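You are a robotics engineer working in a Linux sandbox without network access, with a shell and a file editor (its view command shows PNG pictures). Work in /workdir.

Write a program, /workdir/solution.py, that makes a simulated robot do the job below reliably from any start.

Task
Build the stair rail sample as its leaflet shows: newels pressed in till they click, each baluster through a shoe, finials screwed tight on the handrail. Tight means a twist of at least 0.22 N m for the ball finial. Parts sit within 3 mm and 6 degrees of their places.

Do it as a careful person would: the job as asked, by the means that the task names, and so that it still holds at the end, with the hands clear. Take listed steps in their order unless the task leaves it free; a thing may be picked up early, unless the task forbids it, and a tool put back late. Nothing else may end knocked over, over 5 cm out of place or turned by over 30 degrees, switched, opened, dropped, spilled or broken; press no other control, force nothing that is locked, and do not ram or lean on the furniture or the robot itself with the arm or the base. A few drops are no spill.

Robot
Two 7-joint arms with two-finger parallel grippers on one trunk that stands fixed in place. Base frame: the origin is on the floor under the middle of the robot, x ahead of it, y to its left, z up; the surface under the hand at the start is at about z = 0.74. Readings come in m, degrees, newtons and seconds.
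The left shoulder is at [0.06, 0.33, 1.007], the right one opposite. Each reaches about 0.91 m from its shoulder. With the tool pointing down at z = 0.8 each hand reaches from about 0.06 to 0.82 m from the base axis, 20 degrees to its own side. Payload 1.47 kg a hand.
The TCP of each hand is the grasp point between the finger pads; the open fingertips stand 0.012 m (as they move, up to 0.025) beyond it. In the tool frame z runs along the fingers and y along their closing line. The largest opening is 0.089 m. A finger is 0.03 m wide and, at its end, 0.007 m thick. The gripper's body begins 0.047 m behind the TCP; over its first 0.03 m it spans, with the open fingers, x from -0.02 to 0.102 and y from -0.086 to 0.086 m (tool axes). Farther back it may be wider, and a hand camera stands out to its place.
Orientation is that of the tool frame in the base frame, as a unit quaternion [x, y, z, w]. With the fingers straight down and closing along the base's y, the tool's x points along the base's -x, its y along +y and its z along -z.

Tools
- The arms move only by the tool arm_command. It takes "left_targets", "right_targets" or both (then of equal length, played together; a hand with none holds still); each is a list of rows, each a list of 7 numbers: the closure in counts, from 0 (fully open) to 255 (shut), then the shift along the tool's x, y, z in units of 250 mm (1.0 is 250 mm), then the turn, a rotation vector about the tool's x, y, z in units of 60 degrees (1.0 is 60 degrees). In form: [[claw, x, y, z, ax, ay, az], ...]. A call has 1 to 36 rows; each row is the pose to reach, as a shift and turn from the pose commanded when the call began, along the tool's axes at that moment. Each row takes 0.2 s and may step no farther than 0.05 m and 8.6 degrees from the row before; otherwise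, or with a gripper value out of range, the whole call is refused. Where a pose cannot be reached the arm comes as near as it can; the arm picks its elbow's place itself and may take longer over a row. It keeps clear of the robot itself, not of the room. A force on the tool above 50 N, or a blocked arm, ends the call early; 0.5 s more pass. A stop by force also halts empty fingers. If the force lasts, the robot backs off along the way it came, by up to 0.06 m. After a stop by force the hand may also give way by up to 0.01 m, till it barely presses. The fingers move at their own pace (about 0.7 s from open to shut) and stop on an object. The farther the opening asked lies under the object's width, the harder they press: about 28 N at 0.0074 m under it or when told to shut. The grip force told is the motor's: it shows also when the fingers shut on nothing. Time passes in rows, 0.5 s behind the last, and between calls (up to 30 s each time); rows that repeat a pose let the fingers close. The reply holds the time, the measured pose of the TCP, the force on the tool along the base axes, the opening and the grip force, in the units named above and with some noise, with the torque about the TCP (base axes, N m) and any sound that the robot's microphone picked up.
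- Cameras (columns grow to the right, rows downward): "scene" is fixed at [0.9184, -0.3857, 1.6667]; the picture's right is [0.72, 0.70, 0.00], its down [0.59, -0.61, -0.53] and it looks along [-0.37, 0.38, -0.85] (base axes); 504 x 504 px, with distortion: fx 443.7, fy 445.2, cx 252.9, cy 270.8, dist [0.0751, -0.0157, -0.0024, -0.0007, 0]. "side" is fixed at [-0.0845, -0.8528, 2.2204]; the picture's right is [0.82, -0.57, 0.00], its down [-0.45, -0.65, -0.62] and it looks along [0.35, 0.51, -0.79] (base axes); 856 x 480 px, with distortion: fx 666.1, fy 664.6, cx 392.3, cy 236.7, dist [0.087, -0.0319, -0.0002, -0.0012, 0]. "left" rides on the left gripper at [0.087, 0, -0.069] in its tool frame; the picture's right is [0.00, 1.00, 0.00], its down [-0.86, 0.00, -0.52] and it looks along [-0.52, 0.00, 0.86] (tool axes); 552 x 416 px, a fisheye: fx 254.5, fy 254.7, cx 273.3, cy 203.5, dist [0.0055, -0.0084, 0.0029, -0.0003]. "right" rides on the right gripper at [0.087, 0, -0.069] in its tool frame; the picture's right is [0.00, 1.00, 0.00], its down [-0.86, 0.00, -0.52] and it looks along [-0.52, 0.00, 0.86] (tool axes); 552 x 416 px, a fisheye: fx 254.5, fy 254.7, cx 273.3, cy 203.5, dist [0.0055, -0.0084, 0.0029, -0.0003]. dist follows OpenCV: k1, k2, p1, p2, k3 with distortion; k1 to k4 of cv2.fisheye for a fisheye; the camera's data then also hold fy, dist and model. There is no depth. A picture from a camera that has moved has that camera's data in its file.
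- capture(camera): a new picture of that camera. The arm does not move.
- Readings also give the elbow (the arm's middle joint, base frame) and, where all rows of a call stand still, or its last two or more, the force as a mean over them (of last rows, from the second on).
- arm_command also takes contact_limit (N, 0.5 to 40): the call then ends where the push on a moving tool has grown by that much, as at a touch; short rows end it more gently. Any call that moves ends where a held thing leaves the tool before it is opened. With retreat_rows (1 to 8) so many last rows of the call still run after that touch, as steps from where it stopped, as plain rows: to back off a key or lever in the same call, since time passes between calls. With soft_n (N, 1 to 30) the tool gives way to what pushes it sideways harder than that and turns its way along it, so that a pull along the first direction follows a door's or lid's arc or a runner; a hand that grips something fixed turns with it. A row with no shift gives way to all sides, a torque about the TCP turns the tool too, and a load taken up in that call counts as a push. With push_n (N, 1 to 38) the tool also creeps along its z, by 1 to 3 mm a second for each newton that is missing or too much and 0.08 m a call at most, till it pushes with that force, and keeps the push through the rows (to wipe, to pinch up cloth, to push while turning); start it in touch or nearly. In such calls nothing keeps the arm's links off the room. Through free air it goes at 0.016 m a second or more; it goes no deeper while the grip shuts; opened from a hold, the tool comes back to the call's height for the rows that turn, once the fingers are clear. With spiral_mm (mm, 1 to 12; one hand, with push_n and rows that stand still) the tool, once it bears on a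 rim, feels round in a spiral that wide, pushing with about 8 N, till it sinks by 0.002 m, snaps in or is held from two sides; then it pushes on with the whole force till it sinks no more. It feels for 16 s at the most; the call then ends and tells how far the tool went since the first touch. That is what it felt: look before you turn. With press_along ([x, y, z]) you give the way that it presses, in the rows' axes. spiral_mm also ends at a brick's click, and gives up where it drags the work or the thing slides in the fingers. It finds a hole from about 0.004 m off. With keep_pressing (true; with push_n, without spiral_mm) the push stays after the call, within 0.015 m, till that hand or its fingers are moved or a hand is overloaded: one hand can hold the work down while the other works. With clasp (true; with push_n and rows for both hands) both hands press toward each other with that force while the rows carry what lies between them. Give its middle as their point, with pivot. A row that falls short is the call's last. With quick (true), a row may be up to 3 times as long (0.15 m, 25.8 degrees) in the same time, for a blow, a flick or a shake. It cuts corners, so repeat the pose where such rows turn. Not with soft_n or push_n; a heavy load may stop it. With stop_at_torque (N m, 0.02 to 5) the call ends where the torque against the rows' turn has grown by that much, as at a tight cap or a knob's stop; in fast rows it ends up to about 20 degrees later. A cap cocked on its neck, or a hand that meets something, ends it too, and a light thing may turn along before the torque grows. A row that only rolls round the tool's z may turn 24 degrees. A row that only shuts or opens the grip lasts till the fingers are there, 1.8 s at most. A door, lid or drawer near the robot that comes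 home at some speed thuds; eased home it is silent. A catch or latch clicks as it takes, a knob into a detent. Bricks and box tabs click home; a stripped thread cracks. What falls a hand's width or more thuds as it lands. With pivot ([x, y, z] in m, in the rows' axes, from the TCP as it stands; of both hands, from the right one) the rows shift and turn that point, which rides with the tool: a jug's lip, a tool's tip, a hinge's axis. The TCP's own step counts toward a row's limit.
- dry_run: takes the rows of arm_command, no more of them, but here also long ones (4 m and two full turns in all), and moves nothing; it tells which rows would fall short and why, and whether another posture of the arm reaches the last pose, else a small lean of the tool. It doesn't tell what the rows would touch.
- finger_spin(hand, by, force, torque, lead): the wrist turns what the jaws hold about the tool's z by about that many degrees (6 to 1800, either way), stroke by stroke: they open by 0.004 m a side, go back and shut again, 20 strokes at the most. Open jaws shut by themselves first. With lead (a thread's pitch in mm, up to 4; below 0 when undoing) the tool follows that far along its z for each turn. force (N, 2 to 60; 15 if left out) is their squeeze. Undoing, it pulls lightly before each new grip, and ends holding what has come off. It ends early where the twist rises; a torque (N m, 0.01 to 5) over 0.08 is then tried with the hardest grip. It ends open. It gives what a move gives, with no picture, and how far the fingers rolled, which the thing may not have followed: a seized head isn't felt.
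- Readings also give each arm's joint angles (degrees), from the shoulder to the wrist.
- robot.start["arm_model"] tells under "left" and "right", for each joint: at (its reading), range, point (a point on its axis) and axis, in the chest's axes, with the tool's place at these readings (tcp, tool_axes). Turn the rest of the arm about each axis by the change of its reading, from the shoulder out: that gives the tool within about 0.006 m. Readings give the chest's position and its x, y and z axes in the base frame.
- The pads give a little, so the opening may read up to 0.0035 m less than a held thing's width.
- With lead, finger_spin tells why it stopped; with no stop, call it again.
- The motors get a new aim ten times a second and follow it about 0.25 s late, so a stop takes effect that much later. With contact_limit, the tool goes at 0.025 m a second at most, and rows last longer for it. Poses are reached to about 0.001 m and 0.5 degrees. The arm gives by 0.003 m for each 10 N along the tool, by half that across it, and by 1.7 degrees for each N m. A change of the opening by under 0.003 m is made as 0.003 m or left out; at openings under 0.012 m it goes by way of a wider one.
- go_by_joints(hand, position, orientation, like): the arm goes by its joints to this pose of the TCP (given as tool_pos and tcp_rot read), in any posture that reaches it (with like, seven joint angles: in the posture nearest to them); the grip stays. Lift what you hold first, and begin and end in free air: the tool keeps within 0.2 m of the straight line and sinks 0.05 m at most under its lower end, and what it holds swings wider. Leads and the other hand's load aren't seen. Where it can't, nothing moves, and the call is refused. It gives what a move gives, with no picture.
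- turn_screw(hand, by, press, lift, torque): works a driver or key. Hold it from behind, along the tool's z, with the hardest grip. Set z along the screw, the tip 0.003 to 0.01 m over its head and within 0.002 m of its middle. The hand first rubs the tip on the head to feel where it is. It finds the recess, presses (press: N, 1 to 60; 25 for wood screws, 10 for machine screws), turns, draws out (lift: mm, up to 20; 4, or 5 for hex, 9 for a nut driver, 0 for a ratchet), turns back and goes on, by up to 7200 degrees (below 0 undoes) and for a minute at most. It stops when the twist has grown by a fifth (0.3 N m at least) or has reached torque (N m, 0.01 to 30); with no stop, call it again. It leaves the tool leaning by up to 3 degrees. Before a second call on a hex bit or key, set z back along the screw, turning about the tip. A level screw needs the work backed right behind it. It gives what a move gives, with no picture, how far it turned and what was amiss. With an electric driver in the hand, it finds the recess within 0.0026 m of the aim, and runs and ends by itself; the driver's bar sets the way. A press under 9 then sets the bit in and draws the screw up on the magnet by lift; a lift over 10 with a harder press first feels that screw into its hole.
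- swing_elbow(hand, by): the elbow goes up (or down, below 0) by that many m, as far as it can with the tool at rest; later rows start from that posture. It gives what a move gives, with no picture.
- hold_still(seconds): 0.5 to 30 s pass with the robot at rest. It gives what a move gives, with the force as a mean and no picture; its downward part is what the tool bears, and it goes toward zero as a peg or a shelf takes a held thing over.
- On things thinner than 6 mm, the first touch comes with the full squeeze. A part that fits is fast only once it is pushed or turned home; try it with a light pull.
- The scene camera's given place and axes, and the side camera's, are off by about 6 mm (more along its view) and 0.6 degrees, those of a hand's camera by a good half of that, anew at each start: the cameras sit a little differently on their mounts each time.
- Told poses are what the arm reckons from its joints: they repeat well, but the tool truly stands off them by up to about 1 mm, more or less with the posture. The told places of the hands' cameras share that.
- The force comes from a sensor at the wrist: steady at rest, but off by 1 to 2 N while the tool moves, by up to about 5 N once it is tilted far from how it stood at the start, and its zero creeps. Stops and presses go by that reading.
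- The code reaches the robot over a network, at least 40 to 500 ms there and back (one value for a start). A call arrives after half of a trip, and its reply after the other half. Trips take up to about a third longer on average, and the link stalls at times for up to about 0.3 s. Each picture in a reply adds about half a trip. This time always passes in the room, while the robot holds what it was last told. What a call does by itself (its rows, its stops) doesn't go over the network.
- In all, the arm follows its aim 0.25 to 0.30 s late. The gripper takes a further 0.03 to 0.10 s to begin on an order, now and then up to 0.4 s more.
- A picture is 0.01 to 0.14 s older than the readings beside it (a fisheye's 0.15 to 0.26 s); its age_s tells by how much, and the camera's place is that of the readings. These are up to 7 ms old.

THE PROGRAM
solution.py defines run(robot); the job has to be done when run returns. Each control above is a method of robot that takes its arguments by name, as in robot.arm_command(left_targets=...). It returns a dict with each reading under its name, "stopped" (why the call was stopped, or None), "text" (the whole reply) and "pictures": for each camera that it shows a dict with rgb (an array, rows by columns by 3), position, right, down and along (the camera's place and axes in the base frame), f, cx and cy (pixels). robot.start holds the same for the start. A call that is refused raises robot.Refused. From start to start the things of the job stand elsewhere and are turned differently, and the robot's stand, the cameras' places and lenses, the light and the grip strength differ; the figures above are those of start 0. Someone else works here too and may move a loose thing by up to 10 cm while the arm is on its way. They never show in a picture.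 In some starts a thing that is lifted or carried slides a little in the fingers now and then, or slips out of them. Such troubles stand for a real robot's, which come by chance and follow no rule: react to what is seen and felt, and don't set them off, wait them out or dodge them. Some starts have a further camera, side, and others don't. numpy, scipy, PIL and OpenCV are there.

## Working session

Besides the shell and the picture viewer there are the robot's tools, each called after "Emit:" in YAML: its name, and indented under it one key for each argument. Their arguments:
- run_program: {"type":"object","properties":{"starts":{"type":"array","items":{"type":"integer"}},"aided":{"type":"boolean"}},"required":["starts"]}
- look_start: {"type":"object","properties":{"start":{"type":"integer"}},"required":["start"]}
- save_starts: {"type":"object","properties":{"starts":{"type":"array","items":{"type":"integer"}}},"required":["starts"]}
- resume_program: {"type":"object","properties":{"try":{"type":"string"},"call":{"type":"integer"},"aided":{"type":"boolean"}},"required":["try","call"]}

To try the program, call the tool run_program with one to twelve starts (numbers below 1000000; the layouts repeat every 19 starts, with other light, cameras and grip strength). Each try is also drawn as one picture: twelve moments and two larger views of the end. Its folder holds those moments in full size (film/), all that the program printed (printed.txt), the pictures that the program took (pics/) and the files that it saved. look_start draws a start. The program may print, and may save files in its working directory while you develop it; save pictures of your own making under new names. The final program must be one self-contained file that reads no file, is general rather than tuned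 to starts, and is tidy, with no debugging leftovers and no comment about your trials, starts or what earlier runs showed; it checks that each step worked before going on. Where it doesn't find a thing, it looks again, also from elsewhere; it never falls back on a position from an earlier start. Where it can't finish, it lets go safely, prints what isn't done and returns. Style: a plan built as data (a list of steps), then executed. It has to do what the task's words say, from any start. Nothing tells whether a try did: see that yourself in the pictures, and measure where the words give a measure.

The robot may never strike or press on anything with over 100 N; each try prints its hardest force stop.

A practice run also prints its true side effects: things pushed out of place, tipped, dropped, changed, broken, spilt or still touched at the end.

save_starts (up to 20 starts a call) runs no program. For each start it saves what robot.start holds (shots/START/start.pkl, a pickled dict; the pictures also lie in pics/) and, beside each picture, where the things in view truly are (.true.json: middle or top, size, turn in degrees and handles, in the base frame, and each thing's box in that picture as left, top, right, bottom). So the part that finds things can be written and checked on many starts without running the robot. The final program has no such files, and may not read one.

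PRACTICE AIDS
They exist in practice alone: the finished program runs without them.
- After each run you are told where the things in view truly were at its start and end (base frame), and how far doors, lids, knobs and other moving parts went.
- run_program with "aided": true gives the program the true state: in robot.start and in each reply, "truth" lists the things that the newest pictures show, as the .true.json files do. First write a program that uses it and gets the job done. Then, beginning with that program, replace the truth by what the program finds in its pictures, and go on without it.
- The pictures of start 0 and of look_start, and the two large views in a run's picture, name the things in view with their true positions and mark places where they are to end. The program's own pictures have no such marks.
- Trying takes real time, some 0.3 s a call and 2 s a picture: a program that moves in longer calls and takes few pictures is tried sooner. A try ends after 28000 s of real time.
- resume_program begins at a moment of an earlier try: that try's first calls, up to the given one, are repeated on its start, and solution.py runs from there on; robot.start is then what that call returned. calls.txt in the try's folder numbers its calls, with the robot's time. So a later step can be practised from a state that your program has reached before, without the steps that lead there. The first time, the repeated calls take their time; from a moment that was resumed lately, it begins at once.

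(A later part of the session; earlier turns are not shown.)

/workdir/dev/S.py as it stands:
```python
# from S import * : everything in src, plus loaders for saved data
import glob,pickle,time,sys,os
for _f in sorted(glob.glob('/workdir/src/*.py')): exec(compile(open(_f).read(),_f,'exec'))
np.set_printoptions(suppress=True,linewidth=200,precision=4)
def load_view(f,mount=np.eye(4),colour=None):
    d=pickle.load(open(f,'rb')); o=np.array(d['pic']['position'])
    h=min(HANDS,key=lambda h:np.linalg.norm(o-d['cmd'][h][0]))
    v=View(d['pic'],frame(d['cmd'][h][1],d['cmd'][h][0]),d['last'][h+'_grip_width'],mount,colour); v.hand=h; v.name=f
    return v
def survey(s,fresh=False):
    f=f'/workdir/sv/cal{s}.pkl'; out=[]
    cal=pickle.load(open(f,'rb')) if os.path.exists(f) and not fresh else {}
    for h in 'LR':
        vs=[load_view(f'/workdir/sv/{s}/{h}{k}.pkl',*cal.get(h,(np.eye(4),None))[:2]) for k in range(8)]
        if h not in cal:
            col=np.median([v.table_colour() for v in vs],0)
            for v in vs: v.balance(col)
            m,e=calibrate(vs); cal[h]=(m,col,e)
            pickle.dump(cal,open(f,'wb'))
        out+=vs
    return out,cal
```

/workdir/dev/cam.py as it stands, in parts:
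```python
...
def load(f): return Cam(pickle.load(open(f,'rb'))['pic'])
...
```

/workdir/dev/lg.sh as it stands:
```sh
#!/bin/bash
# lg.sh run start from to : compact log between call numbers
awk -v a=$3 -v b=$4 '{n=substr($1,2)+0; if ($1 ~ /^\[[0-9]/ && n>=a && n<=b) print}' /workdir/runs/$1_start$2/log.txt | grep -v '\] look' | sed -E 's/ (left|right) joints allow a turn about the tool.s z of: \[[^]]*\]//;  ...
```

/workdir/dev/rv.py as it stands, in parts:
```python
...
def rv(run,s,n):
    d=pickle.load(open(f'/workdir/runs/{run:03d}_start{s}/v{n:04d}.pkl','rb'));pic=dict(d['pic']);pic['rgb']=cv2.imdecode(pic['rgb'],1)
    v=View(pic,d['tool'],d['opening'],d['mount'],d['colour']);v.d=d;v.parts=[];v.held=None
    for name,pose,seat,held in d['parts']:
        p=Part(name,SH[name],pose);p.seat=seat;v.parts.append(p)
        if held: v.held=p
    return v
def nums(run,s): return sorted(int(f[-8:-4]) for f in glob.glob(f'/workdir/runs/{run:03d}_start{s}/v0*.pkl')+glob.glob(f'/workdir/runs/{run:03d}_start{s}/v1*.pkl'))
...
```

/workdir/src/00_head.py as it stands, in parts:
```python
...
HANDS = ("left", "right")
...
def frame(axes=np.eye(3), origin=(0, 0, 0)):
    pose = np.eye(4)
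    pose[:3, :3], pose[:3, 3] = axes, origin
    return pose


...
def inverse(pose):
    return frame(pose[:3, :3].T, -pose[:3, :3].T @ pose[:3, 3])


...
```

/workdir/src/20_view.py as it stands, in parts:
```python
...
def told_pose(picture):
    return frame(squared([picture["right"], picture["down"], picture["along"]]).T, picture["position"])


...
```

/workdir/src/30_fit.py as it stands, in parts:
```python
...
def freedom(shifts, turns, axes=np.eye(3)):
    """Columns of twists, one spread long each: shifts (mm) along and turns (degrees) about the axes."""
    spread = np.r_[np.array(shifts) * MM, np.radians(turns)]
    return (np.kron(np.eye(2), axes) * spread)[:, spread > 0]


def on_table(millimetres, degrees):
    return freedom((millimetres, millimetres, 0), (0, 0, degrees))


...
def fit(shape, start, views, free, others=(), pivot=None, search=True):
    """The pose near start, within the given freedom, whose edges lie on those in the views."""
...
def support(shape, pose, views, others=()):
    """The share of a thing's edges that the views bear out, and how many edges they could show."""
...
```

Emit:
run_program:
  starts: [1,3]
  aided: true

```text
start 1: the program ran to its end; ended at 125 s after 79 calls; force stops 0; side effects: none; picture: runs/009_start1/film.png
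truly, at the start (base frame, m): oak sample base middle [0.551, 0.058, 0.763], turned -91.0 degrees; oak shoe rail middle [0.676, 0.086, 0.748], turned -93.0 degrees; iron shoe middle [0.579, -0.354, 0.751], turned 69.0 degrees; twisted baluster middle [0.559, -0.246, 0.843], turned -98.0 degrees; iron shoe middle [0.758, -0.123, 0.751], turned 114.0 degrees; knuckle baluster middle [0.5, -0.238, 0.843], turned -98.0 degrees; iron shoe middle [0.407, -0.26, 0.751], turned -151.0 degrees; knuckle baluster middle [0.619, -0.254, 0.843], turned -98.0 degrees; iron shoe middle [0.764, -0.354, 0.751], turned 42.0 degrees; twisted baluster middle [0.678, -0.263, 0.843], turned -98.0 degrees; white newel skirt middle [0.594, 0.587, 0.753], turned -115.0 degrees; oak newel skirt middle [0.738, 0.505, 0.753], turned -15.0 degrees; oak handrail middle [0.445, 0.08, 0.76], turned -90.0 degrees; white newel middle [0.386, 0.328, 0.761], turned 83.0 degrees; oak newel middle [0.669, 0.27, 0.856], turned 134.0 degrees; ball finial middle [0.619, 0.464, 0.757], turned -61.0 degrees
truly, at the end (base frame, m): oak sample base middle [0.551, 0.058, 0.763], turned -91.0 degrees; oak shoe rail middle [0.676, 0.086, 0.748], turned -93.0 degrees; iron shoe middle [0.579, -0.354, 0.751], turned 69.0 degrees; twisted baluster middle [0.559, -0.246, 0.843], turned -98.0 degrees; iron shoe middle [0.758, -0.123, 0.751], turned 114.0 degrees; knuckle baluster middle [0.5, -0.238, 0.843], turned -98.0 degrees; iron shoe middle [0.407, -0.26, 0.751], turned -151.0 degrees; knuckle baluster middle [0.619, -0.254, 0.843], turned -98.0 degrees; iron shoe middle [0.764, -0.354, 0.751], turned 42.0 degrees; twisted baluster middle [0.678, -0.263, 0.843], turned -98.0 degrees; white newel skirt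 middle [0.594, 0.587, 0.753], turned -115.0 degrees; oak newel skirt middle [0.738, 0.505, 0.753], turned -15.0 degrees; oak handrail middle [0.445, 0.08, 0.76], turned -90.0 degrees; white newel middle [0.386, 0.328, 0.761], turned 83.0 degrees; oak newel middle [0.669, 0.27, 0.856], turned 134.0 degrees; ball finial middle [0.619, 0.464, 0.757], turned -61.0 degrees

start 3: the program ran to its end; ended at 89 s after 79 calls; force stops 0; side effects: none; picture: runs/009_start3/film.png
truly, at the start (base frame, m): oak sample base middle [0.503, 0.081, 0.763], turned -91.0 degrees; oak shoe rail middle [0.625, 0.079, 0.748], turned -91.0 degrees; iron shoe middle [0.649, -0.107, 0.751], turned -137.0 degrees; twisted baluster middle [0.502, -0.209, 0.843], turned -87.0 degrees; iron shoe middle [0.806, -0.262, 0.751], turned 2.0 degrees; knuckle baluster middle [0.442, -0.212, 0.843], turned -87.0 degrees; iron shoe middle [0.475, -0.305, 0.751], turned -123.0 degrees; knuckle baluster middle [0.562, -0.206, 0.843], turned -87.0 degrees; iron shoe middle [0.716, -0.266, 0.751], turned -25.0 degrees; twisted baluster middle [0.621, -0.203, 0.843], turned -87.0 degrees; white newel skirt middle [0.5, 0.49, 0.753], turned -61.0 degrees; oak newel skirt middle [0.704, 0.544, 0.753], turned 46.0 degrees; oak handrail middle [0.392, 0.07, 0.76], turned -92.0 degrees; white newel middle [0.419, 0.345, 0.856], turned -119.0 degrees; oak newel middle [0.706, 0.352, 0.761], turned 57.0 degrees; ball finial middle [0.411, 0.453, 0.757], turned 63.0 degrees
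truly, at the end (base frame, m): oak sample base middle [0.503, 0.081, 0.763], turned -91.0 degrees; oak shoe rail middle [0.625, 0.079, 0.748], turned -91.0 degrees; iron shoe middle [0.649, -0.107, 0.751], turned -137.0 degrees; twisted baluster middle [0.502, -0.209, 0.843], turned -87.0 degrees; iron shoe middle [0.806, -0.262, 0.751], turned 2.0 degrees; knuckle baluster middle [0.442, -0.212, 0.843], turned -87.0 degrees; iron shoe middle [0.475, -0.305, 0.751], turned -123.0 degrees; knuckle baluster middle [0.562, -0.206, 0.843], turned -87.0 degrees; iron shoe middle [0.716, -0.266, 0.751], turned -25.0 degrees; twisted baluster middle [0.621, -0.203, 0.843], turned -87.0 degrees; white newel skirt middle [0.5, 0.49, 0.753], turned -61.0 degrees; oak newel skirt middle [0.704, 0.544, 0.753], turned 46.0 degrees; oak handrail middle [0.392, 0.07, 0.76], turned -92.0 degrees; white newel middle [0.419, 0.345, 0.856], turned -119.0 degrees; oak newel middle [0.706, 0.352, 0.761], turned 57.0 degrees; ball finial middle [0.411, 0.453, 0.757], turned 63.0 degrees
```

```bash
cd /workdir; sed -E 's/  +/ /g; s/\[ /[/g' runs/009_start1/log.txt; sed -E 's/  +/ /g; s/\[ /[/g' runs/009_start3/log.txt | sed -n '1,3p;20,26p'
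```

```text
go [0.2 0. -0.1][-0. -0. 0.] [-0.2 0. 0. ][-0. -0.1 0. ] [-0.2 0. 0. ][-0. -0.1 0. ] [-0.2 0. 0. ][-0. -0.1 0. ] [-0.2 0. 0. ][-0. -0.1 0. ]
(0.5, 0, 0) 1 [-0.7 0. -0.1][-0. -0.1 0. ] [-0.7 0. 0. ][-0. -0.1 0. ]
(0.5, 0, 0) 1 [0.1 -0.2 -0.4][-0. -0. 0.] [0.1 -0.1 -0.3][-0. -0.1 0. ]
(0.5, 0, 0) 1 [-0.4 -0.1 -0.3][-0. -0.1 0. ] [-0.4 -0.1 -0.3][-0. -0. 0.]
(0.5, 0, 0) 1 [-0.2 0.4 -0.1][-0. -0. 0.] [-0.1 0.5 0. ][-0. -0.1 0. ]
(0.5, 0, 0) 1 [0.3 -0.6 0. ][-0. -0. 0.] [0.3 -0.4 -0.1][-0. -0. 0.]
(-0.5, 0, 0) 1 [0.8 -0.4 -0.1][-0. -0. 0.] [0.8 -0.4 -0.1][-0. -0. 0.]
(-0.5, 0, 0) 1 [-0.3 0.1 0.1][0. -0.1 0.1] [-0.2 0. 0. ][-0. -0. 0.]
(-0.5, 0, 0) 1 [0.3 0. 0. ][-0. -0. 0.] [0.3 0. 0. ][-0. -0. 0.]
(-0.5, 0, 0) 1 [0.8 0. 0. ][-0. -0. 0.] [0.8 0. 0. ][-0. -0. 0.]
(-0.5, 0, 0) 1 [-0.2 0.2 0. ][0. -0.1 0.1] [-0.1 0.1 -0.1][0. -0. 0.1]
(0, 0.5, 0) 1 [-0.1 -0.4 -0.1][-0. -0.1 0. ] [-0.1 -0.4 -0.1][0. -0.1 0.1]
(0, 0.5, 0) 1 [-0.1 0.5 -0.2][0. -0. 0.1] [0. 0.5 -0.1][-0. -0.1 0. ]
(0, 0.5, 0) 1 [0. 0. -0.1][-0. -0. 0.] [0. 0. -0.1][0. -0.1 0.1]
(0, 0.5, 0) 1 [0. -0.5 -0.1][0. -0.1 0.1] [0. -0.5 -0.1][0. -0. 0.1]
(0, -0.5, 0) 1 [0. 0. -0.1][0. -0. 0.1] [0. 0. -0.1][0. -0.1 0.1]
(0, -0.5, 0) 1 [0. 0.5 -0.1][0. -0.1 0.1] [0. 0.5 -0.1][0. -0. 0.1]
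(0, -0.5, 0) 1 [-0.2 -0.6 0.1][-0. -0.1 0. ] [-0.3 -0.5 0. ][-0. -0. 0.]
(0, -0.5, 0) 1 [-0.3 0. 0. ][0. -0. 0.1] [-0.3 0. 0. ][-0. -0.1 0. ]
(0, 0, -70) 18 [0. 0. 0.2][0. -0. 0.1] [0. 0. 0.4][0. -0. 0.1] [0. 0. 0.4][0. -0. 0.1] [0. 0. 0.4][0. -0. 0.1]
(0, 0, 70) 7 [0. 0.1 -0.1][0. -0.1 0.1] [-0.1 0.1 -0.5][0. -0.1 0.1] [-0.1 0.1 -0.5][0. -0.1 0.1] [-0.1 0.1 -0.5][0. -0.1 0.1]
(0, 0, -20) 4 [-0.1 0. -0.3][0. -0. 0.1] [0.1 0.1 0.1][0. -0. 0.1] [0.1 0.1 0.1][0. -0. 0.1]
(0, 0, -10) 10 [0. 0.2 0. ][0. -0. 0.1] [0. 0.2 0.1][0. -0.1 0.1] [0. 0.2 0.1][0. -0. 0.1]
(0, 0, -10) 10 [0.1 0.2 0. ][0. -0. 0.1] [0. 0.1 -0.1][0. -0. 0.1] [0. 0.1 -0.1][0. -0. 0.1]
(0, 0, 2) 1 [0.1 0.1 0.3][0. -0.1 0.1] [-0.1 0. 0. ][0. -0.1 0.1] [0. 0. 0.][0. -0.1 0.1]
(3, 0, 0) 1 [0.1 -0.7 0. ][-0. -0. 0.] [-0.1 -0.5 0.1][0. -0.1 0.1] [-0.1 -0.5 0. ][0. -0. 0.1]
(0, 3, 0) 1 [0.3 0. 0. ][0. -0. 0.1] [0.3 0. 0. ][0. -0.1 0.1] [0.3 0. 0. ][0. -0. 0.1]
(-3, 0, 0) 1 [0. 0.1 -0.4][0. -0.1 0.1] [0.2 0. -0.4][0. -0. 0.1] [0.2 0. -0.3][0. -0.1 0.1]
(0, -3, 0) 1 [-0.2 -0.1 -0.4][-0. -0.1 0. ] [-0.3 0.1 -0.5][0. -0. 0.1] [-0.3 0.1 -0.4][0. -0. 0.1]
(0, 0, 0.001) 1 [-0.3 0.1 -0.4][0. -0. 0.1] [-0.3 0.1 -0.4][0. -0. 0.1]
(0, 0, 0.001) 1 [-0.3 0.1 -0.4][0. -0. 0.1] [-0.3 0.1 -0.4][0. -0. 0.1]
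(0, 0, 0.001) 1 [-0.3 0.1 -0.4][0. -0. 0.1] [-0.3 0.1 -0.4][0. -0. 0.1]
go [-0.2 -0.3 -0.3][0.1 -0. -0.1] [0. -0.3 0. ][0.1 -0.1 -0.1] [0. -0.4 0.1][0.1 -0.1 -0.1] [0. -0.3 0. ][0.1 -0.1 -0.1] [0. -0.4 0.1][0.1 -0.1 -0.1]
(0.5, 0, 0) 1 [-0.5 -0.4 0.1][0.1 -0.1 -0.1] [-0.5 -0.3 0. ][0.1 -0.1 -0.1]
(0.5, 0, 0) 1 [-0.1 0.3 -0.2][0.1 -0.1 -0.1] [-0.1 0.3 -0.1][0.1 -0.1 -0.1]
(0, 0, -70) 18 [0.1 -0.1 -0.1][0.1 -0. -0.1] [0.1 0. 0.3][0.1 -0.1 -0.1] [0.1 0. 0.3][0.1 -0.1 -0.1] [0.1 -0.1 0.3][0.1 -0.1 -0.1]
(0, 0, 70) 7 [0. -0.1 0.4][0.1 -0.1 -0.1] [-0.1 -0.2 0. ][0.1 -0.1 -0.1] [-0.1 -0.2 0.1][0.1 -0.1 -0.1] [-0.1 -0.2 0.1][0.1 -0.1 -0.1]
(0, 0, -20) 4 [-0.2 -0.4 0.3][0.1 -0. -0.1] [-0.2 -0.4 0.3][0.1 -0.1 -0.1] [-0.2 -0.4 0.2][0.1 -0.1 -0.1]
(0, 0, -10) 10 [0.2 -0.2 -0.2][0.1 -0. -0.1] [0.2 -0.1 0.1][0.1 -0.1 -0.1] [0.2 -0.1 0. ][0.1 -0.1 -0.1]
(0, 0, -10) 10 [0.1 -0.4 0.2][0.1 -0.1 -0.1] [0.1 -0.4 0.4][0.1 -0.1 -0.1] [0.1 -0.4 0.3][0.1 -0.1 -0.1]
(0, 0, 2) 1 [0. -0.4 -0.3][0.1 -0.1 -0.1] [0.1 -0.4 0.1][0.1 -0.1 -0.1] [0.1 -0.4 0.2][0.1 -0.1 -0.1]
(3, 0, 0) 1 [0.6 -0.3 0.5][0.1 -0.1 -0.1] [0.3 -0.2 0.5][0.1 -0.1 -0.1] [0.3 -0.2 0.5][0.1 -0.1 -0.1]
```

```bash
cd /workdir; python3 - <<'EOF'
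import sys;sys.path.insert(0,'/workdir/dev')
from S import *
np.set_printoptions(precision=2)
def T(r,h): return frame(Rotation.from_quat(r[h+'_tcp_rot']).as_matrix(),r[h+'_tool_pos'])
for s in (1,3):
    st=pickle.load(open(f'shots/{s}/start.pkl','rb'))
    for h in HANDS:
        c=inverse(T(st,h))@told_pose(st['pictures'][h]);print(s,h,'start',c[:3,3]*1000,Rotation.from_matrix(c[:3,:3]).as_euler('xyz',degrees=True),st['pictures'][h]['position'])
        for k in (0,3,6):
            d=pickle.load(open(f'sv/{s}/{h[0].upper()}{k}.pkl','rb'));c=inverse(T(d['last'],h))@told_pose(d['pic']);print('    ',c[:3,3]*1000,Rotation.from_matrix(c[:3,:3]).as_euler('xyz',degrees=True))
EOF
grep -h 'STOP' runs/008_start1/log.txt | head -2 | sed -E 's/.*STOP//'; grep -h 'STOP' runs/008_start*/log.txt | sed -E 's/.*STOP//; s/[0-9]+/N/g; s/\[.*\]//' | sort | uniq -c
```

```text
1 left start [ 85.56   0.03 -69.57] [-31.07   0.04  89.98] [0.33 0.2  1.15]
     [ 86.03  -0.72 -69.46] [-31.19   0.02  90.  ]
     [ 87.6   0.2 -69.6] [-31.21  -0.11  90.01]
     [ 86.4    0.9  -69.54] [-31.07  -0.06  90.01]
1 right start [ 87.64  -0.54 -68.72] [-31.16   0.12  90.06] [ 0.4  -0.28  1.09]
     [ 87.72  -0.44 -68.8 ] [-31.08  -0.    90.04]
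     [ 85.56   0.04 -69.17] [-31.13  -0.04  90.06]
     [ 86.6    1.04 -69.1 ] [-31.16   0.02  90.09]
3 left start [ 86.    0.5 -69.8] [-31.06   0.08  90.1 ] [0.35 0.15 1.13]
     [ 85.67  -0.06 -69.94] [-31.05   0.11  90.1 ]
     [ 87.6   -0.16 -69.7 ] [-31.24  -0.07  90.13]
     [ 86.8   0.6 -69.6] [-31.15  -0.06  90.07]
3 right start [ 87.76  -0.78 -68.88] [-31.03   0.04  90.05] [ 0.32 -0.22  1.14]
     [ 87.49  -0.88 -68.94] [-31.06   0.06  90.08]
     [ 85.76   0.59 -68.97] [-31.18  -0.01  90.05]
     [ 87.5    0.82 -69.2 ] [-31.2   -0.02  90.01]
 stopped in row 7 (right hand): the force on the tool changed by as much as was asked; the commanded pose now lies on the row's line, as far along as the tool got right joints allow a turn about the tool's z of: [130.0, -230.0] stopped in row 7 (right hand): the force on the tool changed by as much as was asked; the commanded pose now lies on the row's line, as far along as the tool got
 stopped in row 27 (right hand): the force on the tool changed by as much as was asked; the commanded pose now lies on the row's line, as far along as the tool got right joints allow a turn about the tool's z of: [160.0, -230.0] stopped in row 27 (right hand): the force on the tool changed by as much as was asked; the commanded pose now lies on the row's line, as far along as the tool got
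      3  stopped in row N (left hand): the force on the tool changed by as much as was asked; the commanded pose now lies on the row's line, as far along as the tool got left joints allow a turn about the tool's z of:  stopped in row N (left hand): the force on the tool changed by as much as was asked; the commanded pose now lies on the row's line, as far along as the tool got
      8  stopped in row N (right hand): the force on the tool changed by as much as was asked; the commanded pose now lies on the row's line, as far along as the tool got right joints allow a turn about the tool's z of:  stopped in row N (right hand): the force on the tool changed by as much as was asked; the commanded pose now lies on the row's line, as far along as the tool got
```

```bash
cd /workdir; python3 - <<'EOF'
import sys;sys.path.insert(0,'/workdir/dev')
from S import *
np.set_printoptions(precision=2)
def T(r,h): return frame(Rotation.from_quat(r[h+'_tcp_rot']).as_matrix(),r[h+'_tool_pos'])
for s in range(0,19,2):
  out=[]
  for h in HANDS:
    A=[];b=[];E=[]
    for k in range(8):
        d=pickle.load(open(f'sv/{s}/{h[0].upper()}{k}.pkl','rb'));t=T(d['last'],h);c=told_pose(d['pic'])
        A.append(np.c_[t[:3,:2],np.eye(3)]);b.append(c[:3,3]-t[:3,3]-t[:3,2]*-0.0693);E.append(Rotation.from_matrix(t[:3,:3].T@c[:3,:3]).as_euler('xyz',degrees=True))
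    x,res,*_=np.linalg.lstsq(np.concatenate(A),np.concatenate(b),rcond=None)
    out+=[h[0],x*1000,round(float(np.sqrt(res[0]/24))*1000,2),np.mean(E,0)]
  print(s,*out)
EOF
```

```text
0 l [86.67  0.03 -0.04  0.55  0.17] 0.13 [-31.15  -0.04  89.94] r [86.6   0.07  0.22 -0.73 -0.15] 0.19 [-31.12   0.02  89.99]
2 l [86.67 -0.2  -0.58  0.58  0.44] 0.13 [-31.13   0.02  90.02] r [86.67  0.02  1.   -0.55 -0.32] 0.16 [-31.13  -0.01  90.06]
4 l [86.69  0.04 -0.31  0.55  0.25] 0.15 [-31.14   0.    90.01] r [86.73  0.01  0.73 -0.36 -0.25] 0.11 [-31.13  -0.02  89.99]
6 l [86.65 -0.09 -0.01  1.03  0.39] 0.12 [-31.12  -0.01  89.85] r [86.6  -0.08  0.46 -1.11 -0.28] 0.11 [-31.14   0.05  89.92]
8 l [86.63  0.05 -0.1  -0.67  0.27] 0.14 [-31.13   0.01  89.99] r [86.57  0.09 -0.18  1.1  -0.2 ] 0.11 [-31.12  -0.01  90.  ]
10 l [86.69 -0.01  0.69  0.11  0.29] 0.11 [-31.13  -0.03  90.04] r [86.64  0.01 -0.88 -0.26 -0.25] 0.12 [-31.15   0.01  90.06]
12 l [86.64 -0.02  0.51  0.49  0.32] 0.11 [-31.14  -0.01  90.07] r [86.69 -0.02 -0.47 -0.63 -0.31] 0.09 [-31.15   0.01  90.09]
14 l [86.68  0.08 -0.18  0.9   0.37] 0.15 [-31.12   0.    90.01] r [86.67  0.08  0.6  -1.09 -0.24] 0.15 [-31.12  -0.05  89.99]
16 l [86.58 -0.01 -0.07  0.81  0.35] 0.15 [-31.14   0.01  89.99] r [86.64 -0.03  0.67 -1.04 -0.49] 0.17 [-31.13  -0.01  89.97]
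18 l [86.77  0.05 -0.36 -0.52  0.21] 0.13 [-31.14   0.01  90.  ] r [86.62 -0.05  0.25  0.76 -0.24] 0.15 [-31.13   0.    90.  ]
```

```bash
cd /workdir; for s in 1 5 7 10; do dev/lg.sh 008 $s 0 400 400 | grep -E "build_in|contact_limit': 6|spiral" | sed -E "s/\{'contact_limit': 6\}//; s/ w 0\.[0-9]+//; s/c255 //; s/^\[[0-9]+ [0-9]+s\] //; s/the (left|right) tool went since the first touch//; s/\{'push_n.*\}/SPIRAL/; s/== build_in/\n/" | tr '\n' ' ' | sed 's/   /\n/g' | grep -v '^shoe arm' | cut -c1-250; echo; done
```

```text
  shoe rail arm l 10r d[1.28 -0.57 19.57] a0.4  p [560. 56. 799.3] F [-0.9, 1.5, -0.7]
 shoe arm r 3r d[-0.67 -0.75 4.91] a0.5  p [560.1 158.3 816.7] F [0.1, 0.2, 1.1]
 shoe arm r 3r d[-2.03 0.1 4.93] a0.4  p [557. 90.7 815.5] F [0.7, 0.1, 2.0]
 shoe arm l 3r d[1.86 0.24 4.79] a0.4  p [562.2 23.6 815.9] F [-0.3, -0.2, 1.2]
 shoe arm r 3r d[-2.84 0.9 4.69] a0.4  p [551.9 -44.9 817.2] F [0.7, 1.0, 2.3]
 twisted baluster arm r 34r d[-9.74 0.13 66.01] a0.1  p [558.6 158.7 992.5] F [0.2, 0.3, 0.2] STOP touch@7 arm r 3r d[0. 0. 0.] a0.0 SPIRAL p [558.5 158.7 991.4] F [0.8, 0.0, 6.7] : [-0.0001, 0.0, -0.0011]
knuckle baluster arm r 34r d[-0.85 0.43 66.6 ] a0.4  p [556.3 91.6 932.7] F [-0.3, 0.0, 3.3]
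 knuckle baluster arm r 34r d[-3.17 0.61 66.95] a0.3  p [554.6 23.9 932.4] F [-0.2, -0.3, 3.0]
 twisted baluster arm r 34r d[11.15 1.1 66.14] a0.3  p [556.9 -45.3 953.6] F [-1.1, 0.4, -0.1] STOP touch@27 arm r 3r d[0. 0. 0.] a0.0 SPIRAL p [556.6 -45.2 950.3] F [2.0, -0.3, 8.1] : [-0.0002, -0.0005, -0.0032]
white newel arm r 14r d[26.39 0.45 3.36] a0.3  p [549.5 227.7 911.4] F [0.4, 0.6, 2.6]
 oak newel arm l 14r d[14.7 -0.93 22.45] a0.1  p [553.1 -113.6 921.5] F [0.2, 0.2, 0.1] STOP touch@14 arm l 3r d[0. 0. 0.] a0.0 SPIRAL p [553.6 -112.1 919.9] F [2.0, 0.0, 5.6] : [0.0005, 0.0017, -0.0011] 

  shoe rail arm r 11r d[-2.11 -0.85 20. ] a0.2  p [472.5 -96.1 800.1] F [0.2, 3.1, 0.9]
 shoe arm r 3r d[-2.31 0.59 5.39] a0.3  p [465.7 5.5 815.3] F [1.1, 0.5, 3.6]
 shoe arm r 3r d[-0.79 0.7 5.19] a0.5  p [472.8 -62.1 816. ] F [0.1, 0.1, 3.4]
 shoe arm r 4r d[-2.8 1.1 5.24] a0.3  p [473.7 -128.6 815.9] F [-0.1, 0.8, 3.3]
 shoe arm r 3r d[-1.1 0.71 4.83] a0.5  p [480.1 -196.8 817.3] F [-0.5, 0.1, 3.4]
 twisted baluster arm r 34r d[1.91 1.69 67.16] a0.2  p [466.8 5.3 994.6] F [0.0, 0.0, -0.3] STOP touch@6 arm r 3r d[0. 0. 0.] a0.0 SPIRAL p [466.3 5.8 993.6] F [0.6, 0.3, 5.8] : [-0.0006, 0.0004, -0.0011]
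knuckle baluster arm r 34r d[6.25 0.28 66.75] a0.3  p [471.9 -61.6 929.8] F [-0.4, 0.0, 2.3]
 knuckle baluster arm r 34r d[30.1 0.1 59.94] a0.1  p [479.1 -129.7 989.8] F [-0.4, -0.3, 0.4] STOP touch@5 arm r 3r d[0. 0. 0.] a0.0 SPIRAL p [479.7 -129.4 988.7] F [0.3, -0.2, 7.3] : [0.0001, 0.0002, -0.001]
twisted baluster arm r 34r d[26.03 0.61 61.36] a0.3  p [481.9 -197.9 928.7] F [-0.6, -0.6, 2.4]
 white newel arm l 14r d[26.92 1.43 2.75] a0.1  p [463.7 82.9 903.1] F [-2.3, 1.8, -0.8] STOP touch@14
oak newel arm l 14r d[-21.84 -0.89 14.43] a0.6  p [469.5 -264.9 919.2] F [-1.0, -0.1, -0.7]  

  shoe rail arm r 10r d[-1.06 -0.02 19. ] a0.1  p [525. -21.8 801.1] F [1.5, 2.3, -0.1]
 shoe arm r 3r d[-0.11 -0.03 4.89] a0.4  p [524.6 79.6 815.2] F [-0.2, -0.7, 2.1]
 shoe arm r 3r d[-0.88 0.55 4.77] a0.4  p [523.3 11.6 815.6] F [0.3, 0.0, 2.2]
 shoe arm r 3r d[-1.27 1.24 4.79] a0.6  p [525.3 -55.5 816.1] F [-0.6, -0.2, 2.7]
 shoe arm r 3r d[0.28 1.1 4.04] a0.6  p [522.6 -123.4 818. ] F [0.0, 0.1, 2.8]
 twisted baluster arm r 34r d[6.57 -0.5 65.75] a0.2  p [526.2 79.2 971.3] F [0.1, -0.1, 0.0] STOP touch@17 arm r 3r d[0. 0. 0.] a0.0 SPIRAL p [529. 80.4 970.1] F [-1.3, 1.7, 6.2] : [0.0026, 0.0014, -0.0013]
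knuckle baluster arm r 34r d[9.81 0.71 65.62] a0.3  p [524.8 12.2 928.4] F [-0.5, 0.6, 4.2]
 knuckle baluster arm l 34r d[-11.67 -1.39 66.07] a0.3  p [525.9 -50.3 929.2] F [-1.2, -0.8, 3.2]
 twisted baluster arm r 34r d[27.15 1.17 60.81] a0.2  p [529.6 -124.7 928.4] F [1.0, 1.7, 3.8]
 white newel TROUBLE in build_in the left hand did not get through: None 

  shoe rail arm l 10r d[0.49 -0.59 19.82] a0.5  p [519.3 3.2 799.9] F [-0.4, 0.1, -0.4]
 shoe arm r 3r d[-1.66 0.14 5.07] a0.2  p [523.7 105.6 815.6] F [0.7, -0.5, 2.7]
 shoe arm r 3r d[-1.23 -0.85 4.58] a0.4  p [519.1 35.7 817.8] F [0.3, 0.4, 2.7]
 shoe arm r 3r d[-1.87 -0.34 4.8 ] a0.6  p [514.2 -29.4 817.5] F [0.8, -0.5, 3.1]
 shoe arm r 3r d[-1.82 -0.35 4.62] a0.3  p [512.3 -97.2 816.5] F [0.7, -1.1, 3.0]
 twisted baluster arm r 34r d[-0.87 0.68 66.57] a0.3  p [523.1 104.8 973. ] F [0.6, 0.1, -0.1] STOP touch@16 arm r 3r d[0. 0. 0.] a0.0 SPIRAL p [522.5 104.7 972. ] F [0.9, -0.7, 6.9] : [-0.0007, -0.0001, -0.0012]
knuckle baluster arm r 34r d[-0.48 0.34 66.84] a0.2  p [517.8 38.4 931.8] F [0.5, 0.0, 2.6]
 knuckle baluster arm l 34r d[-4.95 -0.69 66.13] a0.3  p [517.8 -27.4 929.4] F [-0.4, 0.4, 2.7]
 twisted baluster arm r 34r d[17.09 0.09 65.05] a0.3  p [512.6 -98. 969.5] F [-0.2, -0.1, 0.1] STOP touch@17 arm r 3r d[0. 0. 0.] a0.0 SPIRAL p [513.8 -96.2 968.3] F [0.1, -0.9, 6.0] : [0.0008, 0.0018, -0.0013]
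white newel arm l 14r d[16.92 -0.16 21.48] a0.2  p [538.9 173.3 922.4] F [0.1, 0.4, -0.4] STOP touch@14
oak newel TROUBLE in build_in no clear way for the left hand 
```

```bash
cd /workdir; cat > dev/t_bias.py <<'EOF'
import sys;sys.path.insert(0,'/workdir/dev')
from rv import *
np.set_printoptions(precision=2)
import collections
R=collections.defaultdict(list)
for s in (1,5,7,10):
    for n in nums(8,s)[:45]:
        v=rv(8,s,n)
        for p in v.parts:
            if p is v.held or p.name not in('base','shoe','shoe rail','rack','handrail'): continue
            if p.seat is not None and n>125: continue
            d=np.linalg.norm(p.middle-v.eye)
            if d>0.3: continue
            oth=[q for q in v.parts if q is not p]
            p1=fit(p.shape,p.pose,[v],on_table(2,1),oth);sh,e=support(p.shape,p1,[v],oth)
            if sh<0.6 or e<(40 if p.name=='shoe' else 200): continue
            p2=fit(p.shape,p1,[v],freedom((5,5,5),(0,0,1)),oth,search=False)
            R[(p.name,p.seat is not None,int(d/0.05))].append((p2[2,3]-p1[2,3])*1000)
for k in sorted(R): print(k,len(R[k]),round(np.median(R[k]),2),round(np.std(R[k]),2))
EOF
python3 dev/t_bias.py; python3 dev/rv.py 3.5 190,150,360,340 2 8:1:34 8:1:39 8:1:48
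```

```text
('base', False, 3) 22 -0.09 0.38
('base', False, 4) 29 0.09 0.49
('base', False, 5) 3 -0.29 0.36
('handrail', False, 4) 6 -0.03 0.44
('handrail', False, 5) 13 0.02 0.42
('rack', False, 4) 1 -1.01 0.0
('rack', False, 5) 7 -0.6 0.29
('shoe', False, 2) 17 0.27 0.37
('shoe', False, 3) 20 0.25 0.44
('shoe', False, 4) 3 -0.15 0.4
('shoe', False, 5) 2 0.11 0.26
('shoe', True, 2) 2 0.72 0.05
('shoe', True, 3) 35 -0.77 0.5
('shoe', True, 4) 5 -0.72 0.2
('shoe', True, 5) 1 -1.0 0.0
('shoe rail', False, 3) 4 -1.41 0.19
('shoe rail', True, 3) 4 -1.42 0.22
('shoe rail', True, 4) 1 -0.87 0.0
('shoe rail', True, 5) 1 -1.58 0.0
```

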